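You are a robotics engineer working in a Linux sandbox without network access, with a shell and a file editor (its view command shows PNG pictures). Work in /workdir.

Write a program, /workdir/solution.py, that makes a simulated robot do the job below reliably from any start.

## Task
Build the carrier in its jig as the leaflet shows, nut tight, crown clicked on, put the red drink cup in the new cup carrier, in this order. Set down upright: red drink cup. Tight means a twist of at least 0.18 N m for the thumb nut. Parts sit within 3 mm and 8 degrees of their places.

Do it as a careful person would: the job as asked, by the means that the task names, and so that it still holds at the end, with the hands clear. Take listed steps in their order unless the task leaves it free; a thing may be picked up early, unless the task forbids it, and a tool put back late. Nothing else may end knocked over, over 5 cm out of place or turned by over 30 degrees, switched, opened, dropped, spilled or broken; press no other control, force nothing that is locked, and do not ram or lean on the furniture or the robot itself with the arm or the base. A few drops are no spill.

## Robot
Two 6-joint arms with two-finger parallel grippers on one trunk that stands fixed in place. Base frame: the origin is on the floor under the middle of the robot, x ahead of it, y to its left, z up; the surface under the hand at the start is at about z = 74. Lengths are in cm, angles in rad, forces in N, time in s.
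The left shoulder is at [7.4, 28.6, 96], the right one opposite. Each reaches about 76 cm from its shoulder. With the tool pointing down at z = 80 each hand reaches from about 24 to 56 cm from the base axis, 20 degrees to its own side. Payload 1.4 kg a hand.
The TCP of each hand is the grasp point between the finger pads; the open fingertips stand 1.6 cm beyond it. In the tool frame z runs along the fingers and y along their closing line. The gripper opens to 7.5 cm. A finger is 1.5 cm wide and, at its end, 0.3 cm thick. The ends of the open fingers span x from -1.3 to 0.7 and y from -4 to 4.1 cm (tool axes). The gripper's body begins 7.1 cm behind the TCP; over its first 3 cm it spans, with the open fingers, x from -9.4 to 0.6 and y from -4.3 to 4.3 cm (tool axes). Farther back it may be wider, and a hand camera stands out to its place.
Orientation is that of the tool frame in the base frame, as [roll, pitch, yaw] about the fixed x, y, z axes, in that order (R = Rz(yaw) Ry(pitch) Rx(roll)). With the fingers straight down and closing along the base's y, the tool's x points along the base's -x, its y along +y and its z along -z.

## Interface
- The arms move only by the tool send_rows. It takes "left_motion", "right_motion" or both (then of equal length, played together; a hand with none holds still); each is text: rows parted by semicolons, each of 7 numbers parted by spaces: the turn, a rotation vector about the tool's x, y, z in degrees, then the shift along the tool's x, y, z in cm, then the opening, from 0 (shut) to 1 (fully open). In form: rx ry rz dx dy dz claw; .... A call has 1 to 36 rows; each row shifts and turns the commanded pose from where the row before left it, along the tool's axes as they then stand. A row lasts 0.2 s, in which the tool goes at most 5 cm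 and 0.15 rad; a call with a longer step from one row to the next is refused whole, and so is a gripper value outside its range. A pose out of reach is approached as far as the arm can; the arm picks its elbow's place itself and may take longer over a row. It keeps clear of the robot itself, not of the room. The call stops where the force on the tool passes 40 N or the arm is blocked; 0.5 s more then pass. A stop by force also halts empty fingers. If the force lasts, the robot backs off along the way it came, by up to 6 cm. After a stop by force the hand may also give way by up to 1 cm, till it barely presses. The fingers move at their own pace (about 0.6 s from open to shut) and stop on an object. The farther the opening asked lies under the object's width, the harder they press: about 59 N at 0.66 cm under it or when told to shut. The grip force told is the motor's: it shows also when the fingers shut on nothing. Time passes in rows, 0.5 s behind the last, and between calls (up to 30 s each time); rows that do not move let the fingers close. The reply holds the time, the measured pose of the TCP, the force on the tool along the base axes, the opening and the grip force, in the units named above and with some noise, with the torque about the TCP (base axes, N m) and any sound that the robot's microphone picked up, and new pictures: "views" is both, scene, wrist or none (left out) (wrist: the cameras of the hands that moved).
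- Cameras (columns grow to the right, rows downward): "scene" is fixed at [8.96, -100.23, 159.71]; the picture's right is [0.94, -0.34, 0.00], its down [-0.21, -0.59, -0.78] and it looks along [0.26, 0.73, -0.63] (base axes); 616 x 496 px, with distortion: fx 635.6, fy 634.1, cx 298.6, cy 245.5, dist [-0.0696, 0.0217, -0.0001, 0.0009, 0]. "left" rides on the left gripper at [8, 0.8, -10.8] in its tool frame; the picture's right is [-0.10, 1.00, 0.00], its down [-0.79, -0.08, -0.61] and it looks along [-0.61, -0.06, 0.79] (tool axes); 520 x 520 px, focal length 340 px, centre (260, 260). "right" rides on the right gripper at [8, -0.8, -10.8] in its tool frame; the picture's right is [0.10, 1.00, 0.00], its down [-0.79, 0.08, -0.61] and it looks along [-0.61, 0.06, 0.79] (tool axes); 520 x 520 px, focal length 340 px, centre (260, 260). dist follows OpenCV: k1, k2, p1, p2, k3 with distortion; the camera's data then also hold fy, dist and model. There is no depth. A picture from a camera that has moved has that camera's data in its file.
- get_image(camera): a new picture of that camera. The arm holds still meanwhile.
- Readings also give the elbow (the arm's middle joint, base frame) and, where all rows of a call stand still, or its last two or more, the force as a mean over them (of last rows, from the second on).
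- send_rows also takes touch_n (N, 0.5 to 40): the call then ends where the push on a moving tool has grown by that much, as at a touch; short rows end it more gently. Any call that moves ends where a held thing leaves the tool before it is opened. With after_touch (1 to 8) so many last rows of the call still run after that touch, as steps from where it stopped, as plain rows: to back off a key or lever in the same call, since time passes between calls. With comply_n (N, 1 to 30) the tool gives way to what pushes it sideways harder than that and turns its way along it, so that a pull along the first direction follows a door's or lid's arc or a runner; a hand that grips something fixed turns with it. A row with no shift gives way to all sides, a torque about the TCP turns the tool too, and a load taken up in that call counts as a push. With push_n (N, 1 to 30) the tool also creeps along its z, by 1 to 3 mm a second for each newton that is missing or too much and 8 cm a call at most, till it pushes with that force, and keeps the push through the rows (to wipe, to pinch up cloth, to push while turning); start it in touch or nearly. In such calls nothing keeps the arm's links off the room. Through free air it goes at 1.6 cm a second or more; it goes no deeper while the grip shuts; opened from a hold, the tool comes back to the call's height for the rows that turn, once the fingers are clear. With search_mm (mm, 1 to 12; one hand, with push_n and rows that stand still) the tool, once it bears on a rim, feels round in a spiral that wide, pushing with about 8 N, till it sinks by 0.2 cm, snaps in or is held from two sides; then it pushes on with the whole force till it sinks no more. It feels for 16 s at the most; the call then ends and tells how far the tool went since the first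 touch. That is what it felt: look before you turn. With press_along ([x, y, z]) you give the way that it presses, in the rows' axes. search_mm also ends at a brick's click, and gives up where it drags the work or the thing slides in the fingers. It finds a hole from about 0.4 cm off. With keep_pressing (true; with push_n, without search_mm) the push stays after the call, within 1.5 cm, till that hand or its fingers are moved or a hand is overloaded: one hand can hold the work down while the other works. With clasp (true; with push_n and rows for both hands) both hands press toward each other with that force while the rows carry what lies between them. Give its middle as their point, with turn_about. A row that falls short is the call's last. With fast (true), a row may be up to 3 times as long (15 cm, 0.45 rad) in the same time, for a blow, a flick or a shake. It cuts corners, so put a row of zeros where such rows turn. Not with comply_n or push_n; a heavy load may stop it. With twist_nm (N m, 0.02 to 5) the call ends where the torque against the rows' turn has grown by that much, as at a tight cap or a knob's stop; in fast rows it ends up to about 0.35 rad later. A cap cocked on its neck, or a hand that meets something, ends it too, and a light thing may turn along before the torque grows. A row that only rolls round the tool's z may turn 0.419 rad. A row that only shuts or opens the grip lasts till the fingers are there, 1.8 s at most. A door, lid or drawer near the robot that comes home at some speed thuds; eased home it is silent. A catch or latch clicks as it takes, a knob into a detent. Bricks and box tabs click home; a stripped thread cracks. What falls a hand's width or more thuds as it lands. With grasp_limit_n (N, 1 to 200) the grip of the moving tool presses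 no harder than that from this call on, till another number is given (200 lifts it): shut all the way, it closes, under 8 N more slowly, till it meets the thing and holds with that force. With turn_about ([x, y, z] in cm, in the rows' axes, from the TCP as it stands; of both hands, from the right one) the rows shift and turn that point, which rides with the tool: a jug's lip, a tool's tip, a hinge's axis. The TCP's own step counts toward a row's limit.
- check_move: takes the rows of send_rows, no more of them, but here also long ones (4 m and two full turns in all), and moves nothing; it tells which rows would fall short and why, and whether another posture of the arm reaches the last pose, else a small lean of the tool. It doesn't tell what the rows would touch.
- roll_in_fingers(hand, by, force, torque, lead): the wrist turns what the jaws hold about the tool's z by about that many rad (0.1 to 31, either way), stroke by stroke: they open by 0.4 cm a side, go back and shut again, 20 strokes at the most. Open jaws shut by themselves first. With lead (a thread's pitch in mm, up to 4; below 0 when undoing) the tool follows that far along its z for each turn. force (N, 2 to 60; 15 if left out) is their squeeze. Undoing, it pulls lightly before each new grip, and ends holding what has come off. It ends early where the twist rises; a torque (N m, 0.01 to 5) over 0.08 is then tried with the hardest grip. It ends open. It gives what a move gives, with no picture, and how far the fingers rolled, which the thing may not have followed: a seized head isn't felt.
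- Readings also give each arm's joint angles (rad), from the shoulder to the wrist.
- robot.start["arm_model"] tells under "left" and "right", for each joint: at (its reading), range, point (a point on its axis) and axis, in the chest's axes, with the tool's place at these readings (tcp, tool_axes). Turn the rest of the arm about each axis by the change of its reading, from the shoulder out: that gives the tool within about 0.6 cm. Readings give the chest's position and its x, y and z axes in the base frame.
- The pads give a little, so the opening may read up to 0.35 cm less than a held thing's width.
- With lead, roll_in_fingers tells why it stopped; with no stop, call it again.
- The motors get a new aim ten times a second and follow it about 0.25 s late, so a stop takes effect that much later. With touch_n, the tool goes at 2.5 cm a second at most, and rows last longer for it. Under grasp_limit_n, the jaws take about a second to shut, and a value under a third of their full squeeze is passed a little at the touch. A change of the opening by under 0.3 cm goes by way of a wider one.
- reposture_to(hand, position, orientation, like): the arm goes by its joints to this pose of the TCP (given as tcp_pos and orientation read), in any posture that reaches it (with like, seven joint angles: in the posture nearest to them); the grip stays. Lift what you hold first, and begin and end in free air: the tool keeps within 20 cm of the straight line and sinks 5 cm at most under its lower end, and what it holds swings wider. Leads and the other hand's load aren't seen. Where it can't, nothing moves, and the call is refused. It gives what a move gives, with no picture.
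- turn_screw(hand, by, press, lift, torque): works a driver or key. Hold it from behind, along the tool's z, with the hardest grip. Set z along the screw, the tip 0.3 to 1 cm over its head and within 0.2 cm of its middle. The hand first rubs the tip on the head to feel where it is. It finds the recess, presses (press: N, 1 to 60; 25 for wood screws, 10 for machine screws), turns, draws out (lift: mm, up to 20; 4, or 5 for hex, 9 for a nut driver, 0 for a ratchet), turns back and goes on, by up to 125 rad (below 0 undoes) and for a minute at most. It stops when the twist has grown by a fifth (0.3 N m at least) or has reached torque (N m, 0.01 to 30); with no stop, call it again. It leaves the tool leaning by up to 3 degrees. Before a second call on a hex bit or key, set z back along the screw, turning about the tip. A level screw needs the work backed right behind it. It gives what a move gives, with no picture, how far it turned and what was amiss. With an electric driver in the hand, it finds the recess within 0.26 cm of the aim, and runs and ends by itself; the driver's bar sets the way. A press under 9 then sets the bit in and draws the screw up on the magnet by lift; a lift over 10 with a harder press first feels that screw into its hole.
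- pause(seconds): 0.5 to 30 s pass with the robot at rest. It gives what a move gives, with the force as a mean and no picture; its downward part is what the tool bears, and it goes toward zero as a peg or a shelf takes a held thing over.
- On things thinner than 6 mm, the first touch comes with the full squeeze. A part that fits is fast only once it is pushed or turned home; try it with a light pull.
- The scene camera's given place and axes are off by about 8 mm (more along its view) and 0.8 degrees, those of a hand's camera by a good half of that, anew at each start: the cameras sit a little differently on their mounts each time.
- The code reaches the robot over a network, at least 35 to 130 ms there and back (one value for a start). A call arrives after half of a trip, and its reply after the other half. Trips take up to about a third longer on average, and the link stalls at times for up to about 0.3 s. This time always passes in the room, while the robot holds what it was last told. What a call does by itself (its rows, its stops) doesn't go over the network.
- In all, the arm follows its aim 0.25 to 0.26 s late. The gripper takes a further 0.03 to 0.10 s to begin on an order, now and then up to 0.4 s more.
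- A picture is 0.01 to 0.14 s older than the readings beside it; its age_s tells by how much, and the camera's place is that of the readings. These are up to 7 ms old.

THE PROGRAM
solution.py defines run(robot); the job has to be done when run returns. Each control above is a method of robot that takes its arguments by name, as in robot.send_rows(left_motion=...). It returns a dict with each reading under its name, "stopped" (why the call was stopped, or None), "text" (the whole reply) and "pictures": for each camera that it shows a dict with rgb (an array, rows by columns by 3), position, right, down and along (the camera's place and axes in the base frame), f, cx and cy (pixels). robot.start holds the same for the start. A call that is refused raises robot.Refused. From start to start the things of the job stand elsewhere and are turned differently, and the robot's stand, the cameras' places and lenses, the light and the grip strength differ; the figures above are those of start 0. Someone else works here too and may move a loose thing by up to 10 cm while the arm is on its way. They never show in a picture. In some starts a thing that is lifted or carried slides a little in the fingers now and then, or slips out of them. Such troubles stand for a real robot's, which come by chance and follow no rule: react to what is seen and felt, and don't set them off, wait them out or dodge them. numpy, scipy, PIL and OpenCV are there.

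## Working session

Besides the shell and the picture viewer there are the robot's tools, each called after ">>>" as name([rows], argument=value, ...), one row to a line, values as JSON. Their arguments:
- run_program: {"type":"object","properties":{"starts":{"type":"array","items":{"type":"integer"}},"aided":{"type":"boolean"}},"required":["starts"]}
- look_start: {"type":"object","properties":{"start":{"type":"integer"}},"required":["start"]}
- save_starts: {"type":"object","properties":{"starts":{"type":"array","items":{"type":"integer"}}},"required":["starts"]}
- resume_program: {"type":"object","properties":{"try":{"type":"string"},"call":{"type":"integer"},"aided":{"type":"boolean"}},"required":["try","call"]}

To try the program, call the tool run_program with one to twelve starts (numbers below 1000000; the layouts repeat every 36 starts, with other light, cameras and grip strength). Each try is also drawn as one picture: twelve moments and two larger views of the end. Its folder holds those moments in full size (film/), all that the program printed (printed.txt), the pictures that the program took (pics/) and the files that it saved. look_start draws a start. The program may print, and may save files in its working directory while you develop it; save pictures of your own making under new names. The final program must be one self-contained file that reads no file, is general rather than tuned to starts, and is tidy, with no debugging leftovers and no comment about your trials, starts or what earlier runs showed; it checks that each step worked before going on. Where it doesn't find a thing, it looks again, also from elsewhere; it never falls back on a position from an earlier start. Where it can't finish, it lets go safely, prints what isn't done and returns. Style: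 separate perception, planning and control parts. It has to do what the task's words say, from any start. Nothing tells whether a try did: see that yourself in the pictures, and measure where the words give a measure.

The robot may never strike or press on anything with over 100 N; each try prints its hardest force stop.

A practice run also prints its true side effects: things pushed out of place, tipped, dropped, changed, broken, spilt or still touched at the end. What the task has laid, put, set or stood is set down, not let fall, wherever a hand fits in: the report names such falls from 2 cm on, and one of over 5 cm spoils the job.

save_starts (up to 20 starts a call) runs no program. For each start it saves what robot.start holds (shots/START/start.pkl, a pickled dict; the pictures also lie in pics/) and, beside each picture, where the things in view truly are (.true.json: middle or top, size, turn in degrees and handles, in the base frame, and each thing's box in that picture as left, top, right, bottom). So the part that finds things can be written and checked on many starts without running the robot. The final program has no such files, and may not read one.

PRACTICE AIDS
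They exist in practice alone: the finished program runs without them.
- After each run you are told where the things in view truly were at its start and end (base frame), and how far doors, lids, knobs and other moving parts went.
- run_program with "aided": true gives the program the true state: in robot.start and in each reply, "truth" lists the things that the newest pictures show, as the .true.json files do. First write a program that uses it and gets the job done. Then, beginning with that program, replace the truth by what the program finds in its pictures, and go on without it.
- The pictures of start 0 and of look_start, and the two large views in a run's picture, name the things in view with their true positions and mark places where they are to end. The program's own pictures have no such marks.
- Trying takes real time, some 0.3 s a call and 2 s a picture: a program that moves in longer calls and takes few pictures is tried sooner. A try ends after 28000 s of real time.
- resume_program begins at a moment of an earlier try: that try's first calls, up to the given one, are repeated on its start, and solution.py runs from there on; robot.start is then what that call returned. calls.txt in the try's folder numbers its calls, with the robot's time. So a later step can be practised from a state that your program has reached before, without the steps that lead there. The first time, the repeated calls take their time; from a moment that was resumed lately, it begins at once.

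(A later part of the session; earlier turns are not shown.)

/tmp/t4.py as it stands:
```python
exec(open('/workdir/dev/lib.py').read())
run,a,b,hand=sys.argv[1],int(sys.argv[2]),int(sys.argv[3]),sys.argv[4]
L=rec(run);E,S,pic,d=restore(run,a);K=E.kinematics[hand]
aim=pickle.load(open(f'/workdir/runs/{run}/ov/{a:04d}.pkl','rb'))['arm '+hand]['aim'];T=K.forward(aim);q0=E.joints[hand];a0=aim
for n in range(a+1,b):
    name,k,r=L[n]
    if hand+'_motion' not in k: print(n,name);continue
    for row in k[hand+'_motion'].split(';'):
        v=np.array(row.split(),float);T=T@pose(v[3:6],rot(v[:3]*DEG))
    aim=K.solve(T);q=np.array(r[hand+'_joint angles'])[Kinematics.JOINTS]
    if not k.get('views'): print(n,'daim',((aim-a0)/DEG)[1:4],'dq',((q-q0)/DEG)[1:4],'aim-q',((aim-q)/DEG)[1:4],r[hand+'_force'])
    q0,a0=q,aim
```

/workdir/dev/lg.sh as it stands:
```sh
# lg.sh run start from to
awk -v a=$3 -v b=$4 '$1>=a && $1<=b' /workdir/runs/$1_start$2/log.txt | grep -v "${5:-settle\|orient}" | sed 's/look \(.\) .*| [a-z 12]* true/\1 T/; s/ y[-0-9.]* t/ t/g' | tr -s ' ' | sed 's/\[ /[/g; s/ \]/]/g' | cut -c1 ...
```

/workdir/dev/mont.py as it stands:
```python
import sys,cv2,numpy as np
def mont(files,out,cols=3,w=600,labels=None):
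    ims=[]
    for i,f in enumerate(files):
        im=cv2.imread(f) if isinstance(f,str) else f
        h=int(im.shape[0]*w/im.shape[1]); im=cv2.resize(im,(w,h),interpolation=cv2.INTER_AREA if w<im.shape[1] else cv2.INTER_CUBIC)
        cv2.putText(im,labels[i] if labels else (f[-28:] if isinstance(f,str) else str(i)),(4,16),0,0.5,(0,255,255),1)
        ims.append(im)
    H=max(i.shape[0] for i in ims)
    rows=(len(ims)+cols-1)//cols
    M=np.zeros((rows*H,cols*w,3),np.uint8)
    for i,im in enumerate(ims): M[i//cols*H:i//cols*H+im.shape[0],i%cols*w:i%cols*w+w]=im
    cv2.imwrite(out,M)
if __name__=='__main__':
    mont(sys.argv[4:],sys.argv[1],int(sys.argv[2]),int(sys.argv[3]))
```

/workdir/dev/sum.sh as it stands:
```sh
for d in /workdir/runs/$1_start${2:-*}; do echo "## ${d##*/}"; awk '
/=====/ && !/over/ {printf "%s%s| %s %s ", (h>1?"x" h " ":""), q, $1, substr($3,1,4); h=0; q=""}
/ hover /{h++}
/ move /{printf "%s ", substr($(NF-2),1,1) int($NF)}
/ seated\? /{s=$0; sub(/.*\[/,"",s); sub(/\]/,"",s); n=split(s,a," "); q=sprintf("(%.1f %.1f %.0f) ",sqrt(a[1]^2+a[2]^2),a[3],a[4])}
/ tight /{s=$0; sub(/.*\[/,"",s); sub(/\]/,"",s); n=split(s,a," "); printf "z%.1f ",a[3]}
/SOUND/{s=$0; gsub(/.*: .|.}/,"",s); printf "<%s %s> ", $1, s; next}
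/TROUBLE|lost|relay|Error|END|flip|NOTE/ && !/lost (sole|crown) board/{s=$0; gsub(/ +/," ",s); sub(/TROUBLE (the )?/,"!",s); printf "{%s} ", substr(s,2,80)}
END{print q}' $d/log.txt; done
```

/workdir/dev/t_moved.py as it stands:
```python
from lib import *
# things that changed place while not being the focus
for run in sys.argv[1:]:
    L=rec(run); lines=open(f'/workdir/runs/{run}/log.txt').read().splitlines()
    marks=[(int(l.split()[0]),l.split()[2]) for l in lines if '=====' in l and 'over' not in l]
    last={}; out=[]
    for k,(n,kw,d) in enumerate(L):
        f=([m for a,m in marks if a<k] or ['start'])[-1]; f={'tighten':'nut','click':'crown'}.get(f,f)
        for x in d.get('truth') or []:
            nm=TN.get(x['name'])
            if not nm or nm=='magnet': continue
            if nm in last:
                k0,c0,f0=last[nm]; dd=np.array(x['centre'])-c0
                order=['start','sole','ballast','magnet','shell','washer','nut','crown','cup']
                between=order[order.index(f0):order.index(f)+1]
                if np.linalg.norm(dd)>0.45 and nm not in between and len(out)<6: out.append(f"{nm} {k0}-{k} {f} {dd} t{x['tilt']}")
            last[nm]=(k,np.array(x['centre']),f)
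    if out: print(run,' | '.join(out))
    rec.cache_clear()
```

```bash
cd /workdir; bash dev/sum.sh 034 | cut -c1-2600; cd dev; python3 t_moved.py $(cd ../runs; ls -d 034_*) 2>&1 | tail -30
```

```text
## 034_start24
| 20 sole l28 x2 (0.2 0.3 0) | 77 ball l7 (0.4 -0.3 1) | 119 magn l2 x2 (0.1 0.7 1) | 170 magn l23 x3 (1.2 0.3 2) | 244 shel l18 (0.9 0.1 0) | 279 wash l23 x3 (1.2 2.5 0) | 342 nut l23 (1.7 8.0 1) | 391 tigh | 733 crow r19 x2 (0.5 1.7 0) | 788 clic <794 snap> (0.3 -0.0 0) | 798 cup r45 {846 END clock 1385 real 1781} (3.1 0.0 0) 
## 034_start32
| 20 sole l23 {23 lost sole} {23 !sole is not as it was} {25 !no grip takes the sole} l28 x2 (0.4 0.5 0) | 69 ball l12 (0.5 -0.4 1) | 106 magn l23 x3 (0.8 0.5 1) | 174 magn r28 {181 !magnet 2 is not as it was} r28 x2 (0.5 0.1 1) | 243 shel l18 (1.2 -0.3 0) | 281 wash l23 (1.4 1.6 0) | 319 nut r33 {360 !nut has slipped} l23 l23 {545 !row 1 (row 1: the arm can't take that pose from this posture; short by 2.1 } l28 {762 !nut does not go in} l28 {977 !nut does not go in} l33 {178 !nut does not go in} l33 {383 !nut does not go in} r33 {609 !nut does not go in} r33 {799 !nut does not go in} r38 {841 !nut has slipped} r38 {880 !nut has slipped} l38 {045 !nut has slipped} l38 {081 !nut has slipped} l17 {151 flip left 94.56 94.56 [40.83 -3.63 76.27]} {177 flip left 179.43 102.27 [41.6 16.45 76.42]} {180 !nut is not as it was} {183 END clock 3349 real 4225} (158.8 -22.0 179) 
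## 034_start39
| 20 sole l3 x3 (0.8 0.4 0) | 74 ball l3 (0.6 0.5 1) | 125 magn l2 x3 (0.3 0.6 0) | 179 magn l22 {405 !magnet 2 does not go in} r8 x15 (0.3 0.5 1) | 466 shel l3 (0.9 -0.0 0) | 506 wash l3 x2 (0.6 -0.1 0) | 567 nut l7 x2 (0.7 6.7 0) | 628 tigh | 879 crow r19 x4 (0.6 1.2 0) | 961 clic <967 snap> (0.1 0.0 0) | 971 cup r45 {007 END clock 1579 real 2001} (3.2 0.0 0) 
## 034_start43
| 20 sole l23 x2 (0.3 0.4 0) | 71 ball l8 x3 (0.6 0.3 0) | 143 magn l13 x12 (1.7 0.9 2) | 354 magn l3 (0.3 0.3 0) | 389 shel l13 (1.1 0.2 0) | 429 wash l23 (1.1 1.5 0) | 473 nut l13 x5 (2.0 8.5 1) | 553 tigh | 802 crow r19 {809 !crown is not as it was} r19 x2 (0.8 0.9 0) | 875 clic <880 snap> (0.6 -0.8 0) | 885 cup r45 {932 END clock 1573 real 1993} (2.6 0.1 0) 
## 034_start44
| 20 sole l18 x3 (0.5 0.5 0) | 90 ball l2 x2 (0.7 -0.2 1) | 158 magn l3 (0.3 0.8 0) | 197 magn l18 x4 (0.4 0.3 1) | 283 shel l13 {311 !stopped in row 13 (left hand): the held thing left the tool; the commanded } l13 x2 (1.0 -0.2 0) | 390 wash l13 (1.0 2.2 0) | 438 nut l18 x2 (1.2 8.2 1) | 498 tigh | 742 crow l19 (0.4 1.6 0) | 793 clic <797 snap> (0.1 0.2 0) | 801 cup {801 relay right [40.26 4. 74. ] 16.96 None} l45 {878 END clock 1447 real 1771} (2.0 0.1 0) 
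## 034_start48
| 20 sole l3 x5 (0.9 0.4 0) | 105 ball {105 !no grip takes the ballast} l3 (0.9 0.9 0) | 155 magn l3 (0.7 -1.3 1) | 198 magn l3 (0.3 -0.4 1) | 247 shel l3 x2 (0.3 0.2 0) | 304 wash l18 (1.9 1.6 0) | 338 nut l3 (0.2 5.8 0) | 380 tigh | 658 crow r19 (0.7 0.7 0) | 694 clic <699 snap> (0.4 -0.5 0) | 703 cup r45 {755 END clock 1235 real 1530} (1.5 0.1 0) 
## 034_start5
| 20 sole l8 x2 (0.3 0.3 0) | 62 ball l3 (0.7 0.5 0) | 112 magn l8 (1.4 0.0 2) | 155 magn l3 x4 (0.3 0.0 0) | 231 shel l8 (1.3 0.4 0) | 267 wash l18 (0.1 1.4 0) | 309 nut l8 (0.8 6.4 1) | 342 tigh | 617 crow r20 (0.9 1.0 0) | 658 clic <662 snap> (0.4 -0.6 0) | 667 cup r45 {705 END clock 1170 real 1458} (2.4 0.1 0) 
## 034_start53
| 20 sole l3 (1.0 0.5 0) | 63 ball l3 {98 lost magnet 2} (0.5 0.3 0) | 98 magn l3 {115 lost magnet 2} {149 lost magnet 2} x2 (0.0 -0.7 2) | 149 magn l3 (1.1 1.9 1) | 186 shel l3 (0.8 0.2 0) | 232 wash l13 (0.5 0.7 0) | 280 nut l8 {298 !stopped in row 8 (left hand): the held thing left the tool; the commanded p} {304 flip right 179.36 102.05 [31.78 -2.45 76.39]} {333 flip left 91.73 13.73 [31.77 22. 76.12]} l8 x2 (0.4 6.8 1) | 415 tigh | 717 crow r19 (0.4 1.5 0) | 754 clic <760 snap> (0.1 0.3 0) | 764 cup r45 {805 END clock 1388 real 1707} (3.3 0.1 0) 
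## 034_start57
| 20 sole l18 x5 (0.6 0.1 0) | 100 ball l18 (0.6 0.1 1) | 148 magn r23 {181 !magnet 1 sits badly in the fingers} r3 x2 (0.3 0.4 1) | 252 magn r3 x6 (0.7 0.9 2) | 364 shel l8 (2.4 0.2 0) | 401 wash r3 x5 (1.7 0.9 0) | 501 nut r3 (0.7 6.5 1) | 549 tigh | 818 crow r19 (1.0 0.4 0) | 863 clic <866 snap> (0.4 -0.4 0) | 871 cup r45 {907 END clock 1442 real 1851} (1.8 0.1 0) 
## 034_start61
| 20 sole l8 (0.5 0.5 0) | 53 ball r8 (0.8 0.3 1) | 95 magn l3 x2 (0.6 0.7 1) | 146 magn l13 (0.4 0.2 1) | 179 shel l8 (0.6 -0.1 0) | 218 wash r8 x2 (1.2 -0.2 0) | 271 nut r13 (0.6 6.6 1) | 303 tigh | 579 crow r19 x3 (0.9 0.6 0) | 646 clic <650 snap> (0.5 -0.5 0) | 655 cup r45 {696 END clock 1222 real 1546} (3.3 -0.1 0) 
## 034_start66
| 20 sole l13 {26 lost sole} {26 !sole is not as it was} l8 x2 (0.6 0.1 0) | 74 ball l3 (0.6 0.6 0) | 120 magn l3 x2 (0.6 -1.2 2) | 177 magn l3 x2 (1.2 1.3 1) | 238 shel l8 (1.3 -0.2 0) | 272 wash l13 (1.3 2.0 0) | 306 nut {310 !no grip takes the nut} {314 flip right 89.65 11.65 [ 35.12 -17.58 76.1 ]} l23 x2 (1.7 8.0 2) | 384 tigh | 675 crow r33 x2 (0.4 1.3 0) | 730 clic <735 snap> (0.2 -0.2 0) | 740 cup {740 relay right [34.48 8. 74. ] 15.58 None} l45 {781 !cup is not as it was} l45 {796 !cup is not as it was} l45 {836 END clock 1420 real 1831} (2.1 0.1 0) 
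## 034_start69
| 20 sole l28 x2 (0.5 0.1 0) | 83 ball l3 x2 (0.4 -0.1 0) | 143 magn l13 (0.3 -0.3 0) | 186 magn l3 (1.4 1.7 0) | 228 shel l18 (0.9 -0.1 0) | 264 wash l13 (1.7 3.0 0) | 306 nut l23 l13 x8 (2.1 8.3 0) | 441 tigh | 707 crow l19 (0.6 1.3 0) | 754 clic <758 snap> (0.2 0.3 0) | 762 cup {762 relay right [40.01 12. 74. ] 16.6 None} l45 {828 END clock 1376 real 1759} (1.3 -0.1 0) 
034_start32 washer 440-441 nut [-0.1  0.1  2. ] t1 | washer 442-443 nut [0.2 0.  2.9] t1 | washer 444-445 nut [ 0.4 -0.2 -2.3] t2 | washer 457-458 nut [-1.   0.6  0. ] t1 | washer 459-460 nut [ 0.7 -0.4  0.1] t1 | washer 465-466 nut [-0.5  0.3  0. ] t1
```

```bash
cd /workdir && bash dev/lg.sh 034 32 319 470 | grep -v "route\|creep" | cut -c1-120 | head -90
```

```text
 319 l T [0. 0. 4.4] t0 est [-0.21 -0.01 4.46] t0.4
 319 seated? washer [-1.29 0.5 1.57] 0.11 0.0
 319 ===== nut clock 553 real 656
 319 seated? nut [-105.2 -267.88 -46.02] 0.31 0.0
 319 seated? nut [-105.2 -267.88 -46.02] 0.31 0.0
 319 move nut right 2.97 33.0
 323 review [(np.float64(1.79), np.float64(1.0)), (np.float64(1.57), np.float64(-1.0)), (np.float64(1.54), np.
 323 r T [-10.6 -26.7 0.8] t0 est [-10.73 -26.82 0.79] t0.0
 325 review [(np.float64(1.84), np.float64(1.0)), (np.float64(1.53), np.float64(-1.0))]
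 325 r T [-10.6 -26.7 0.8] t0 est [-10.73 -26.82 0.79] t0.0
 327 r T [-10.6 -26.7 0.8] t0 est [-10.73 -26.82 0.79] t0.0
 333 r T [-10.6 -26.7 0.8] t0 est [-10.73 -26.82 0.79] t0.0
 333 before grip [-1.12 -0.78 0.49] [-1. -1.7 6.4]
 334 gripped 2.58 [-1.4 -1.4 8.1]
 335 r T [-10.6 -26.7 0.8] t0 est [-10.69 -26.8 0.8] t0.1
 337 r T [-11.2 -26.8 2.4] t1 est [-11.32 -26.9 2.37] t1.2
 339 r T [-0.8 -0.1 10.2] t1 est [-0.84 -0.16 10.2] t1.4
 341 r T [-0.3 0.1 8.1] t0 est [-0.41 0.08 8.16] t0.5
 341 ===== over nut clock 599 real 703
 355 hover [1.04 -0.15 20.35] [6.1 2.9 -0.7]
 357 r T [0.1 0. 6.4] t1 est [-0.03 -0.05 6.45] t0.1
 358 r T [0.1 0. 6.4] t1 est [-0.05 -0.05 6.42] t0.1
 359 r T [0.1 0. 6.3] t1 est [-0.06 -0.05 6.38] t0.1
 360 r T [0.1 0. 6.3] t1 est [-0.08 -0.06 6.37] t0.0
 360 TROUBLE the nut has slipped
 363 r T [-0.2 -0.1 8.3] t1 est [-0.45 -0.26 8.44] t1.2
 365 r T [-12.5 1.2 3.2] t1 est [-12.69 1.03 3.32] t0.0
 366 r T [-12.5 1.1 3.2] t1 est [-12.75 0.98 3.32] t0.2
 376 r T [-11.9 1.2 0.8] t0 est [-12.06 1.26 0.79] t0.0
 376 seated? nut [-119.73 13.47 -46.87] 0.35 0.0
 376 seated? nut [-119.73 13.47 -46.87] 0.35 0.0
 376 move nut left 1.38 23.0
 380 review [(np.float64(1.79), np.float64(1.0)), (np.float64(1.51), np.float64(0.0)), (np.float64(1.5), np.fl
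 380 l T [-11.9 1.2 0.8] t0 est [-12.07 1.27 0.79] t0.0
 382 review [(np.float64(1.78), np.float64(1.0)), (np.float64(1.56), np.float64(-1.0)), (np.float64(1.51), np.
 382 l T [-11.9 1.2 0.8] t0 est [-12.07 1.28 0.79] t0.1
 384 l T [-11.9 1.2 0.8] t0 est [-12.07 1.29 0.79] t0.0
 390 l T [-11.9 1.2 0.8] t0 est [-12.07 1.29 0.79] t0.0
 390 before grip [-1.61 -0.59 -0.16] [-0.4 -1. 4.9]
 391 gripped 2.44 [-1.3 -0.3 5.6]
 392 l T [-11.9 1.2 0.8] t1 est [-12.03 1.24 0.83] t1.3
 394 l T [-11.9 1.3 2.9] t2 est [-12.09 1.33 2.93] t2.2
 396 l T [0.1 0. 10.6] t1 est [-0.04 0.03 10.71] t0.7
 398 l T [0.1 0. 8.5] t1 est [-0.06 0.01 8.59] t0.3
 398 ===== over nut clock 695 real 812
 412 hover [0.98 0.5 20.22] [1.3 -0.7 0.7]
 414 l T [0.1 0.1 6.2] t1 est [-0.16 0.06 6.27] t0.4
 414 pressed [-0.14 1.15 8.69] [-0.3 0.1 1.3]
 416 l T [0. 0.1 6.2] t1 est [-0.24 0.09 6.22] t0.3
 416 pressed [-0.87 1.37 8.18] [6. -3. 0.4]
 420 l T [0.1 0. 6.1] t0 est [-0.19 0.18 6.32] t1.4
 420 seated? nut [-2.07 1.81 9.18] 1.06 0.0
 420 seated? nut [-2.07 1.81 9.18] 1.06 0.0
 420 seated? nut [-2.07 1.81 9.18] 1.06 0.0
 420 move nut left 1.52 23.0
 422 review [(np.float64(1.82), np.float64(1.0)), (np.float64(1.51), np.float64(0.2)), (np.float64(1.47), np.f
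 422 l T [0.1 0. 6.1] t0 est [-0.12 0.12 6.24] t1.7
 424 review [(np.float64(1.79), np.float64(1.0)), (np.float64(1.55), np.float64(-1.0)), (np.float64(1.55), np.
 424 l T [0.1 0. 6.1] t0 est [-0.09 0.12 6.23] t1.9
 426 l T [0.1 0. 6.1] t0 est [-0.09 0.12 6.22] t1.8
 438 l T [0.1 0. 6.1] t0 est [-0.08 0.07 6.18] t1.6
 438 before grip [-4.89 2.36 -11.1] [-1.9 1.5 0.8]
 439 gripped 2.96 [-2.9 0.7 3.2]
 440 l T [0.1 0. 6.1] t0 est [-0.13 0.05 6.18] t1.4
 442 l T [-0.1 0.1 7.4] t1 est [-0.48 0.25 7.65] t1.9
 444 l T [0.1 0.1 10.3] t1 est [-0.3 0.23 10.56] t0.7
 446 l T [0.4 -0.1 7.9] t1 est [0.01 0.07 8.08] t0.2
 446 ===== over nut clock 766 real 893
 455 hover [-0.18 -0.86 22.8] [-2. 2.3 3.8]
 457 l T [0.7 -0.4 7.5] t2 est [0.3 -0.24 7.69] t1.1
 457 pressed [3.57 -2.21 22.9] [1.4 0.7 8.5]
 459 l T [-0.3 0.1 7.5] t1 est [-0.6 0.27 7.72] t1.8
 463 hover [0.03 -0.39 22.22] [0.6 0.4 4.6]
 465 l T [0.4 -0.3 7.5] t1 est [0.03 -0.2 7.67] t0.5
 465 pressed [0.62 -1.51 22.61] [2.6 -0.6 11.2]
 467 l T [-0.1 -0.1 7.5] t1 est [-0.38 0.06 7.66] t1.2
```

```bash
cd /workdir && for s in 24 53 61 43 39; do echo "# $s"; grep -A200 "===== over cup" runs/034_start$s/log.txt | grep -v "route\|creep\|seated" | sed 's/look \(.\) .*| [a-z 12]* true/\1 T/; s/ y[-0-9.]* t/ t/g' | tr -s ' ' | sed 's/\[ /[/g; s/ \]/]/g' | tail -n +3 | cut -c1-100; done
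```

```text
# 24
 837 hover [-0.47 -1.85 9.08] [0.7 1.2 -2.]
 839 r T [0.1 -0.1 11.1] t1 est [0.09 -0.11 10.99] t0.9
 839 pressed [0.55 -1.97 0.94] [-2.7 -2.4 -1.4]
 843 r T [-0.2 0.3 11.] t0 est [0.04 0.27 10.89] t2.0
 846 r T [-0.2 0.3 11.] t0 est [0.01 0.3 10.92] t0.8
 846 END clock 1385 real 1781
# 53
 797 hover [-0.19 0.05 10.49] [-0.6 2. -2.6]
 799 r T [0. 0.1 11.1] t0 est [0.09 0.1 11.12] t0.1
 799 pressed [0.05 0.92 2.01] [-0.5 0.7 -0.8]
 803 r T [-0.1 0.3 11.] t0 est [-0.05 0.24 10.92] t0.3
 805 r T [-0.1 0.3 11.] t0 est [-0.06 0.27 10.94] t0.3
 805 END clock 1388 real 1707
# 61
 687 hover [-0.88 -0.01 9.35] [-1.3 1.1 -1.]
 689 r T [0.1 0. 11.] t1 est [0.05 0.03 10.96] t0.2
 689 pressed [0.16 -0.8 -0.21] [0.5 1. 0.7]
 693 r T [0.3 -0.2 11.] t0 est [0.12 0.14 10.39] t1.7
 696 r T [0.3 -0.2 11.] t0 est [0.28 -0.11 10.96] t0.4
 696 END clock 1222 real 1546
# 43
 923 hover [-1.97 -0.73 10.69] [-1.6 -1.5 -0.7]
 925 r T [0.1 0.3 11.2] t1 est [0.1 0.24 11.29] t0.1
 925 pressed [0.74 1.78 3.06] [-0.1 -0.1 0.4]
 929 r T [-0.1 0.4 11.] t0 est [-0.05 0.22 11.17] t2.0
 932 r T [-0.1 0.4 11.] t0 est [-0.05 0.26 11.01] t0.6
 932 END clock 1573 real 1993
# 39
 999 hover [1.02 -0.79 10.93] [0.5 -0.2 -0.7]
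1001 r T [-0.1 0.1 11.] t1 est [-0.04 0.09 10.94] t0.2
1001 pressed [-0.79 -0.38 0.28] [0.7 0.1 0.5]
1005 r T [0. -0.2 11.] t0 est [-0.01 -0.21 10.85] t0.3
1007 r T [0. -0.2 11.] t0 est [0.04 -0.25 10.92] t0.4
1007 END clock 1579 real 2001
```

```bash
cd /workdir && awk '$1>=398 && $1<=440' runs/034_start32/log.txt | grep "creep" | tr -s ' ' | cut -c1-100; cd dev; python3 /tmp/t4.py 034_start32 414 440 left | cut -c1-130; cat ov.py
```

```text
 402 creep [ 2.01 -1.42 2.63]
 407 creep [1.7 0.09 2.3 ]
 412 creep [0.98 0.5 0.72]
 430 creep [ 1.88 -1.4 4.11]
 435 creep [-0.34 -0.52 -0.7 ]
415 daim [-4.32  1.24 -1.33] dq [-0.74  1.32 -1.03] aim-q [-1.73  0.36 -1.41] [5.8, -3.4, -0.2]
417 daim [0. 0. 0.] dq [0. 0. 0.] aim-q [-1.73  0.36 -1.36] [6.2, -1.9, -0.9]
418 daim [-2.31 -4.99  7.07] dq [-2.06 -2.52  4.18] aim-q [-1.98 -2.11  1.53] [0.3, -0.7, -0.8]
419 daim [-0.96 -2.75  3.55] dq [-0.63 -3.5   4.3 ] aim-q [-2.31 -1.36  0.79] [0.3, 0.1, -1.6]
421 daim [ 11.92 -22.48  18.39] dq [  7.91 -24.41  17.88] aim-q [1.82 0.57 1.3 ] [-1.2, 0.9, 1.3]
423 daim [-0.09 10.1  -9.31] dq [ 0.   10.43 -7.45] aim-q [ 1.73  0.35 -0.9 ] [1.0, 0.1, 2.6]
425 daim [ 0.54  3.08 -3.31] dq [-0.06  3.78 -3.9 ] aim-q [ 2.34 -0.35 -0.26] [-0.2, -0.5, 1.1]
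427 daim [ 0.06  0.   -0.  ] dq [ 0.69 -0.4   0.29] aim-q [ 1.71 -0.06 -0.43] [-2.8, 2.2, 0.3]
428 daim [-0.    0.72 -0.92] dq [ 0.    0.29 -0.29] aim-q [ 1.71  0.37 -1.06] [-0.1, -0.1, 0.9]
429 daim [-0.    0.69 -0.71] dq [ 0.    0.11 -0.52] aim-q [ 1.71  0.95 -1.26] [0.0, -0.3, 1.1]
430 daim [-0.    0.34 -0.54] dq [ 0.11 -0.11 -0.17] aim-q [ 1.59  1.4  -1.63] [-0.1, -1.0, 1.6]
431 daim [-4.14 -2.28  4.11] dq [-0.23  0.4   1.2 ] aim-q [-2.31 -1.28  1.28] [2.1, -1.3, -2.1]
432 daim [-0.08  0.02 -2.97] dq [-0.11 -0.17 -0.4 ] aim-q [-2.28 -1.09 -1.28] [-0.2, -0.1, -0.9]
433 daim [-0.    1.64 -0.59] dq [-0.29  0.57 -1.15] aim-q [-1.99 -0.03 -0.73] [5.1, -4.2, -0.5]
434 daim [4.16 0.   2.06] dq [0.23 0.8  0.23] aim-q [ 1.94 -0.83  1.11] [-2.1, 0.9, 0.9]
435 daim [ 0.23 -0.65 -2.47] dq [ 0.17 -0.17 -0.8 ] aim-q [ 2.   -1.3  -0.56] [-4.7, 1.9, 0.5]
436 daim [ 0.67  3.39 -2.75] dq [ 0.8   1.26 -2.41] aim-q [ 1.87  0.83 -0.9 ] [0.7, -0.1, 1.4]
437 daim [0.75 0.42 0.47] dq [ 1.03  0.74 -0.11] aim-q [ 1.59  0.5  -0.32] [-2.8, 0.6, 0.7]
439 daim [0. 0. 0.] dq [0.06 0.   0.  ] aim-q [ 1.54  0.5  -0.32] [-2.9, 0.7, 3.2]
import sys,glob
from mont import mont
run=sys.argv[1];a=sys.argv[2:]
fs=sorted(glob.glob(f'/workdir/runs/{run}/ov/*.jpg'));n=lambda f:int(f[-8:-4])
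sel=[]
for x in a:
    if '-' in x: lo,hi=map(int,x.split('-'));sel+=[f for f in fs if lo<=n(f)<=hi]
    else: sel+=[f for f in fs if n(f)==int(x)]
c=min(len(sel),4 if len(sel)>6 or len(sel)==4 else 3)
mont(sel,'/workdir/dev/m1.png',c,520 if c<4 else 480,[str(n(f)) for f in sel])
```

```bash
cd /workdir && for a in "39 179 405" "43 143 354" "69 306 441"; do set -- $a; echo "# $1"; bash dev/lg.sh 034 $1 $2 $3 | grep -v "creep\|route" | awk '/hover/{h=$3" "$4" "$5} /pressed/{print $1, h " => " $3,$4,$5, " F",$6,$7,$8, " | " t} / T /{t=$4" "$5" "$6" "$7" "$9" "$10" "$11" "$12}' | cut -c1-170 | head -14; done
```

```text
# 39
216 [0.14 -0.78 14.02] => [0.9 1.92 11.91]  F [-0.4 -1. 5.5]  | [0.2 3. 3.9] t6 [0.19 2.88 3.77] t0.5
229 [0.13 -0.24 14.22] => [1.28 -0.1 13.3]  F [1.2 -1.6 7.5]  | [0.2 2.7 4.] t7 [0.24 2.69 3.91] t0.7
242 [0.12 -0.87 13.47] => [0.67 -0.37 12.87]  F [-3. 0.1 5.4]  | [0.2 2.7 4.] t7 [0.19 2.65 3.86] t0.3
260 [1.44 -0.83 13.41] => [2.44 -0.75 12.64]  F [0.6 -0.4 7.]  | [0.4 2.7 4.] t7 [0.37 2.62 3.84] t0.7
278 [0.43 -3.56 14.16] => [0.49 -0.12 11.98]  F [-1.8 0.1 4.9]  | [0.2 2.7 4.] t8 [0.19 2.68 3.77] t0.6
291 [1.6 -1.2 13.13] => [2.48 -1.55 12.15]  F [0.3 -0.9 5.9]  | [0.4 2.6 4.1] t7 [0.39 2.54 3.79] t0.4
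299 [-0.51 1.33 13.71] => [0.65 -0.76 11.15]  F [0. -0.5 6.6]  | [0.2 2.7 4.] t7 [0.22 2.62 3.69] t0.5
317 [-0.65 0.45 13.56] => [-1.1 -0.6 9.92]  F [-3.1 4.4 5.5]  | [0.1 2.7 3.9] t8 [0.06 2.63 3.57] t0.6
330 [0.39 0.23 11.17] => [0.49 0.57 10.13]  F [-2.2 1.1 5.3]  | [0.2 2.8 4.] t8 [0.22 2.74 3.58] t0.3
348 [-0.5 0.8 13.33] => [-1.01 1.47 8.81]  F [-3.4 4.6 3.9]  | [0.1 2.9 3.9] t8 [0.07 2.82 3.45] t0.5
366 [0.05 -1.25 13.07] => [0.4 -2.78 10.95]  F [-1.4 0.9 4.6]  | [0.3 2.5 4.1] t7 [0.22 2.41 3.66] t0.5
374 [-0.22 1.39 11.8] => [-0.8 2.7 8.3]  F [0. 0.7 3.7]  | [0.1 3. 3.8] t8 [0.12 2.94 3.4] t0.5
392 [-1.08 -0.38 10.73] => [-1.08 -0.47 8.72]  F [-2. 2.1 3.9]  | [0.1 2.7 3.9] t8 [0.09 2.63 3.44] t0.1
405 [1.56 0.49 12.55] => [1.91 0.51 9.64]  F [-2.3 0.8 3.7]  | [0.4 2.8 4.] t8 [0.38 2.72 3.53] t0.3
# 43
180 [-0.82 -1.49 14.73] => [2.92 -2.71 9.87]  F [0.2 -2. 4.9]  | [0.5 -2.9 3.6] t1 [0.45 -2.84 3.59] t0.8
198 [-1.29 0.41 12.89] => [2.43 -1.73 9.69]  F [-0.1 0.4 5.6]  | [0.4 -2.8 3.6] t1 [0.41 -2.74 3.58] t0.8
216 [1.95 -1.71 15.18] => [3.45 -3.04 9.79]  F [0.1 0. 4.8]  | [0.5 -2.9 3.6] t1 [0.51 -2.87 3.59] t1.1
234 [1.86 0.59 17.46] => [2.84 0.3 9.87]  F [1.4 0.1 7.1]  | [0.5 -2.6 3.6] t1 [0.45 -2.55 3.6] t0.7
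252 [-2.28 -0.56 9.51] => [-1.99 -1.07 9.73]  F [-0.5 1.4 8.5]  | [0. -2.7 3.6] t1 [-0.02 -2.7 3.59] t0.2
260 [0.5 -0.63 12.2] => [2.38 -1.25 9.83]  F [-1.7 0.7 5.7]  | [0.4 -2.8 3.6] t0 [0.41 -2.72 3.6] t0.4
278 [2.61 -0.65 17.69] => [1.82 -0.18 9.7]  F [-1.7 0.2 7.7]  | [0.4 -2.7 3.6] t1 [0.35 -2.62 3.59] t0.6
291 [0.38 -0.08 11.88] => [0.4 -0.44 9.03]  F [1. 0.3 4.4]  | [0.2 -2.7 3.5] t1 [0.21 -2.65 3.52] t0.3
299 [-0.28 0.32 11.73] => [2.14 -1.81 9.86]  F [-1.8 1.6 5.3]  | [0.4 -2.9 3.6] t1 [0.37 -2.79 3.6] t0.4
312 [-0.27 -0.19 16.05] => [0.54 -1.13 9.65]  F [-0.5 -0.5 4.1]  | [0.2 -2.8 3.6] t1 [0.21 -2.73 3.58] t0.2
330 [-1.82 0.04 9.4] => [-2.11 -0.67 9.67]  F [-6. 3.3 3.6]  | [0. -2.8 3.6] t1 [-0.04 -2.7 3.59] t0.3
348 [0.47 0.31 13.84] => [-0.3 0.77 2.53]  F [-1.8 0.7 1.8]  | [0.1 -2.6 2.9] t1 [0.13 -2.54 2.87] t0.2
350 [0.47 0.31 13.84] => [-0.2 0.69 2.46]  F [-4.1 3.5 2.1]  | [0.1 -2.6 2.9] t1 [0.14 -2.55 2.87] t0.2
# 69
334 [-0.46 0.22 19.08] => [-1.62 -0.35 7.44]  F [-1.7 -0.4 4.3]  | [0. -0.1 6.2] t0 [-0.27 -0.05 6.13] t0.7
336 [-0.46 0.22 19.08] => [-1.73 -0.36 7.48]  F [3.9 -3. -1.9]  | [0. 0. 6.2] t0 [-0.27 -0.02 6.14] t0.6
377 [-3.01 1.81 17.46] => [0.35 1.38 17.08]  F [1.5 -0.6 5.8]  | [0.2 0.2 7.1] t1 [0.18 0.18 7.1] t0.1
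385 [0.18 0.66 20.04] => [0.79 0.65 17.19]  F [0.5 0. 7.1]  | [0.3 0.1 7.1] t2 [0.22 0.09 7.11] t0.4
393 [-0.24 -0.53 18.28] => [1.64 -1.58 17.27]  F [0.8 0.1 8.6]  | [0.4 -0.2 7.1] t2 [0.22 -0.14 7.12] t0.2
401 [1.06 0.77 21.36] => [0.51 1.4 17.44]  F [0.6 -0.3 7.5]  | [0.3 0.1 7.1] t2 [0.1 0.13 7.14] t0.1
409 [-1.67 -0.61 18.67] => [2.09 -2.41 17.81]  F [-7. 3. 2.9]  | [0.4 -0.3 7.1] t3 [0.25 -0.24 7.17] t1.2
422 [0.67 -0.41 17.61] => [-1.5 -0.19 13.44]  F [-1.2 0.4 1.3]  | [0.1 0. 6.7] t1 [-0.08 -0.04 6.73] t0.4
435 [-0.89 1.15 21.93] => [-1.54 0.02 10.6]  F [-1.2 0.1 0.6]  | [0.1 0. 6.4] t1 [-0.1 -0.01 6.45] t0.3
437 [-0.89 1.15 21.93] => [-1.94 -0.19 7.86]  F [-3.9 0.3 3.3]  | [0.1 0. 6.1] t0 [-0.14 -0.01 6.18] t0.5
```

```bash
cd /workdir && bash dev/lg.sh 034 32 545 2183 | grep -v "creep\|route" | awk '/hover/{h=$3" "$4" "$5} /TROUBLE|gripped|move/{print} /pressed/{k++; if(k%4==0)print $1, h " => " $3,$4,$5, " | " t} / T /{t=$4" "$5" "$6" "$7" "$9" "$10" "$11" "$12}' | cut -c1-130 | head -70; cd dev; python3 ov.py 034_start32 341 357 398 414 420 617 839 841
```

```text
 545 TROUBLE row 1 (row 1: the arm can't take that pose from this posture; short by 2.1 cm and 0.0 rad)
 547 move nut left 1.75 28.0
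 560 gripped 2.44 [-0.4 -0.1 4.8]
632 [0.71 0.11 20.72] => [0.82 0.54 18.57]  | [0.7 -0.1 7.1] t1 [0.27 -0.1 7.26] t0.3
684 [-0.4 -0.25 18.28] => [1.08 -0.46 18.66]  | [0.7 -0.2 7.1] t1 [0.3 -0.21 7.27] t0.3
741 [-0.5 1.4 18.03] => [3.22 -1.14 18.84]  | [0.9 -0.3 7.1] t2 [0.53 -0.27 7.29] t0.8
 762 TROUBLE the nut does not go in
 777 move nut left 1.76 28.0
 790 gripped 2.44 [-0.8 0.9 7.3]
816 [-0.93 0.63 18.34] => [0.6 -0.39 18.08]  | [0.6 -0.2 7.1] t1 [0.24 -0.2 7.21] t0.2
873 [0.52 0.15 18.16] => [3.45 -1.86 18.53]  | [0.9 -0.4 7.1] t2 [0.53 -0.34 7.26] t0.7
920 [-2.47 0.04 18.25] => [-0.18 -1.27 18.61]  | [0.6 -0.3 7.1] t1 [0.16 -0.29 7.27] t0.3
977 [0.67 0.41 18.42] => [3.35 -0.52 18.77]  | [0.9 -0.2 7.1] t2 [0.53 -0.21 7.28] t0.6
 977 TROUBLE the nut does not go in
 991 move nut left 2.38 33.0
1006 gripped 2.44 [-1.8 0.8 10.3]
1043 [-0.34 1.21 20.04] => [4.28 -0.81 18.54]  | [1. -0.3 7.1] t2 [0.63 -0.28 7.26] t1.0
1090 [0.42 -0.58 19.54] => [3.73 -2.62 18.81]  | [1.1 -0.5 7.1] t2 [0.57 -0.46 7.29] t1.2
1142 [-0.55 1.28 19.1] => [5.29 -1.51 14.11]  | [1.2 -0.4 6.6] t2 [0.73 -0.35 6.82] t1.2
1178 TROUBLE the nut does not go in
1192 move nut left 2.38 33.0
1206 gripped 2.44 [-1.7 1.6 9.5]
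1237 [-0.28 1.06 19.98] => [3.84 -0.97 18.21]  | [1. -0.2 7.1] t2 [0.6 -0.23 7.23] t1.0
1279 [0.83 0.47 19.17] => [5.55 -2.76 13.88]  | [1.3 -0.4 6.6] t2 [0.77 -0.41 6.79] t1.1
1321 [-1.01 -0.29 19.51] => [2.5 -2.39 19.01]  | [1. -0.5 7.1] t2 [0.46 -0.37 7.31] t0.8
1383 [2.03 -0.16 20.1] => [4.7 -2.06 14.2]  | [1.3 -0.4 6.6] t2 [0.69 -0.34 6.83] t0.9
1383 TROUBLE the nut does not go in
1397 move nut right 2.47 33.0
1411 gripped 2.56 [-2.6 -1.8 3.8]
1473 [-0.24 0.49 19.13] => [2.15 1.93 18.22]  | [0.8 0.3 7.1] t2 [0.63 0.14 7.19] t0.9
1526 [1.75 1.26 21.23] => [5.46 3.39 17.36]  | [1.2 0.5 7.] t2 [0.95 0.34 7.12] t1.4
1583 [-1.78 0.04 19.26] => [1.1 2.32 18.5]  | [0.7 0.4 7.1] t2 [0.52 0.23 7.23] t0.9
1609 TROUBLE the nut does not go in
1623 move nut right 2.5 33.0
1637 gripped 2.42 [-2. -1.5 6.8]
1663 [-0.74 -0.54 18.73] => [2.93 1.38 17.59]  | [0.8 0.1 7.1] t2 [0.69 0.15 7.15] t0.9
1705 [0.97 0.75 20.72] => [4.41 2.77 17.92]  | [1. 0.4 7.1] t2 [0.84 0.32 7.18] t1.0
1752 [1.9 1.02 25.13] => [4.11 3.12 18.05]  | [0.9 0.4 7.1] t3 [0.79 0.31 7.2] t1.3
1799 [1.18 0.99 18.13] => [3.86 2.9 18.09]  | [0.9 0.4 7.1] t2 [0.77 0.35 7.2] t0.9
1799 TROUBLE the nut does not go in
1813 move nut right 3.42 38.0
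1831 gripped 2.44 [-0.6 0.3 3.4]
1841 TROUBLE the nut has slipped
1862 move nut right 3.42 38.0
1874 gripped 2.44 [-1.3 -0.5 2.8]
1880 TROUBLE the nut has slipped
1899 move nut left 3.43 38.0
1915 gripped 2.58 [-1.9 0.4 10.1]
1982 [0.84 1.25 20.22] => [6.03 -1.36 17.54]  | [1.1 -0.1 7.1] t1 [0.94 -0.19 7.14] t1.6
2024 [0.15 -1.58 20.33] => [4.53 -3.78 17.76]  | [1. -0.4 7.1] t1 [0.85 -0.5 7.16] t1.5
2045 TROUBLE the nut has slipped
2062 move nut left 3.47 38.0
2075 gripped 2.58 [-2.3 2.1 3.1]
2081 TROUBLE the nut has slipped
2099 move nut left 3.67 17.0
2112 gripped 2.42 [-0.2 -2.1 7.2]
2163 gripped 2.44 [-0.1 -1. 1.8]
2180 TROUBLE the nut is not as it was
```

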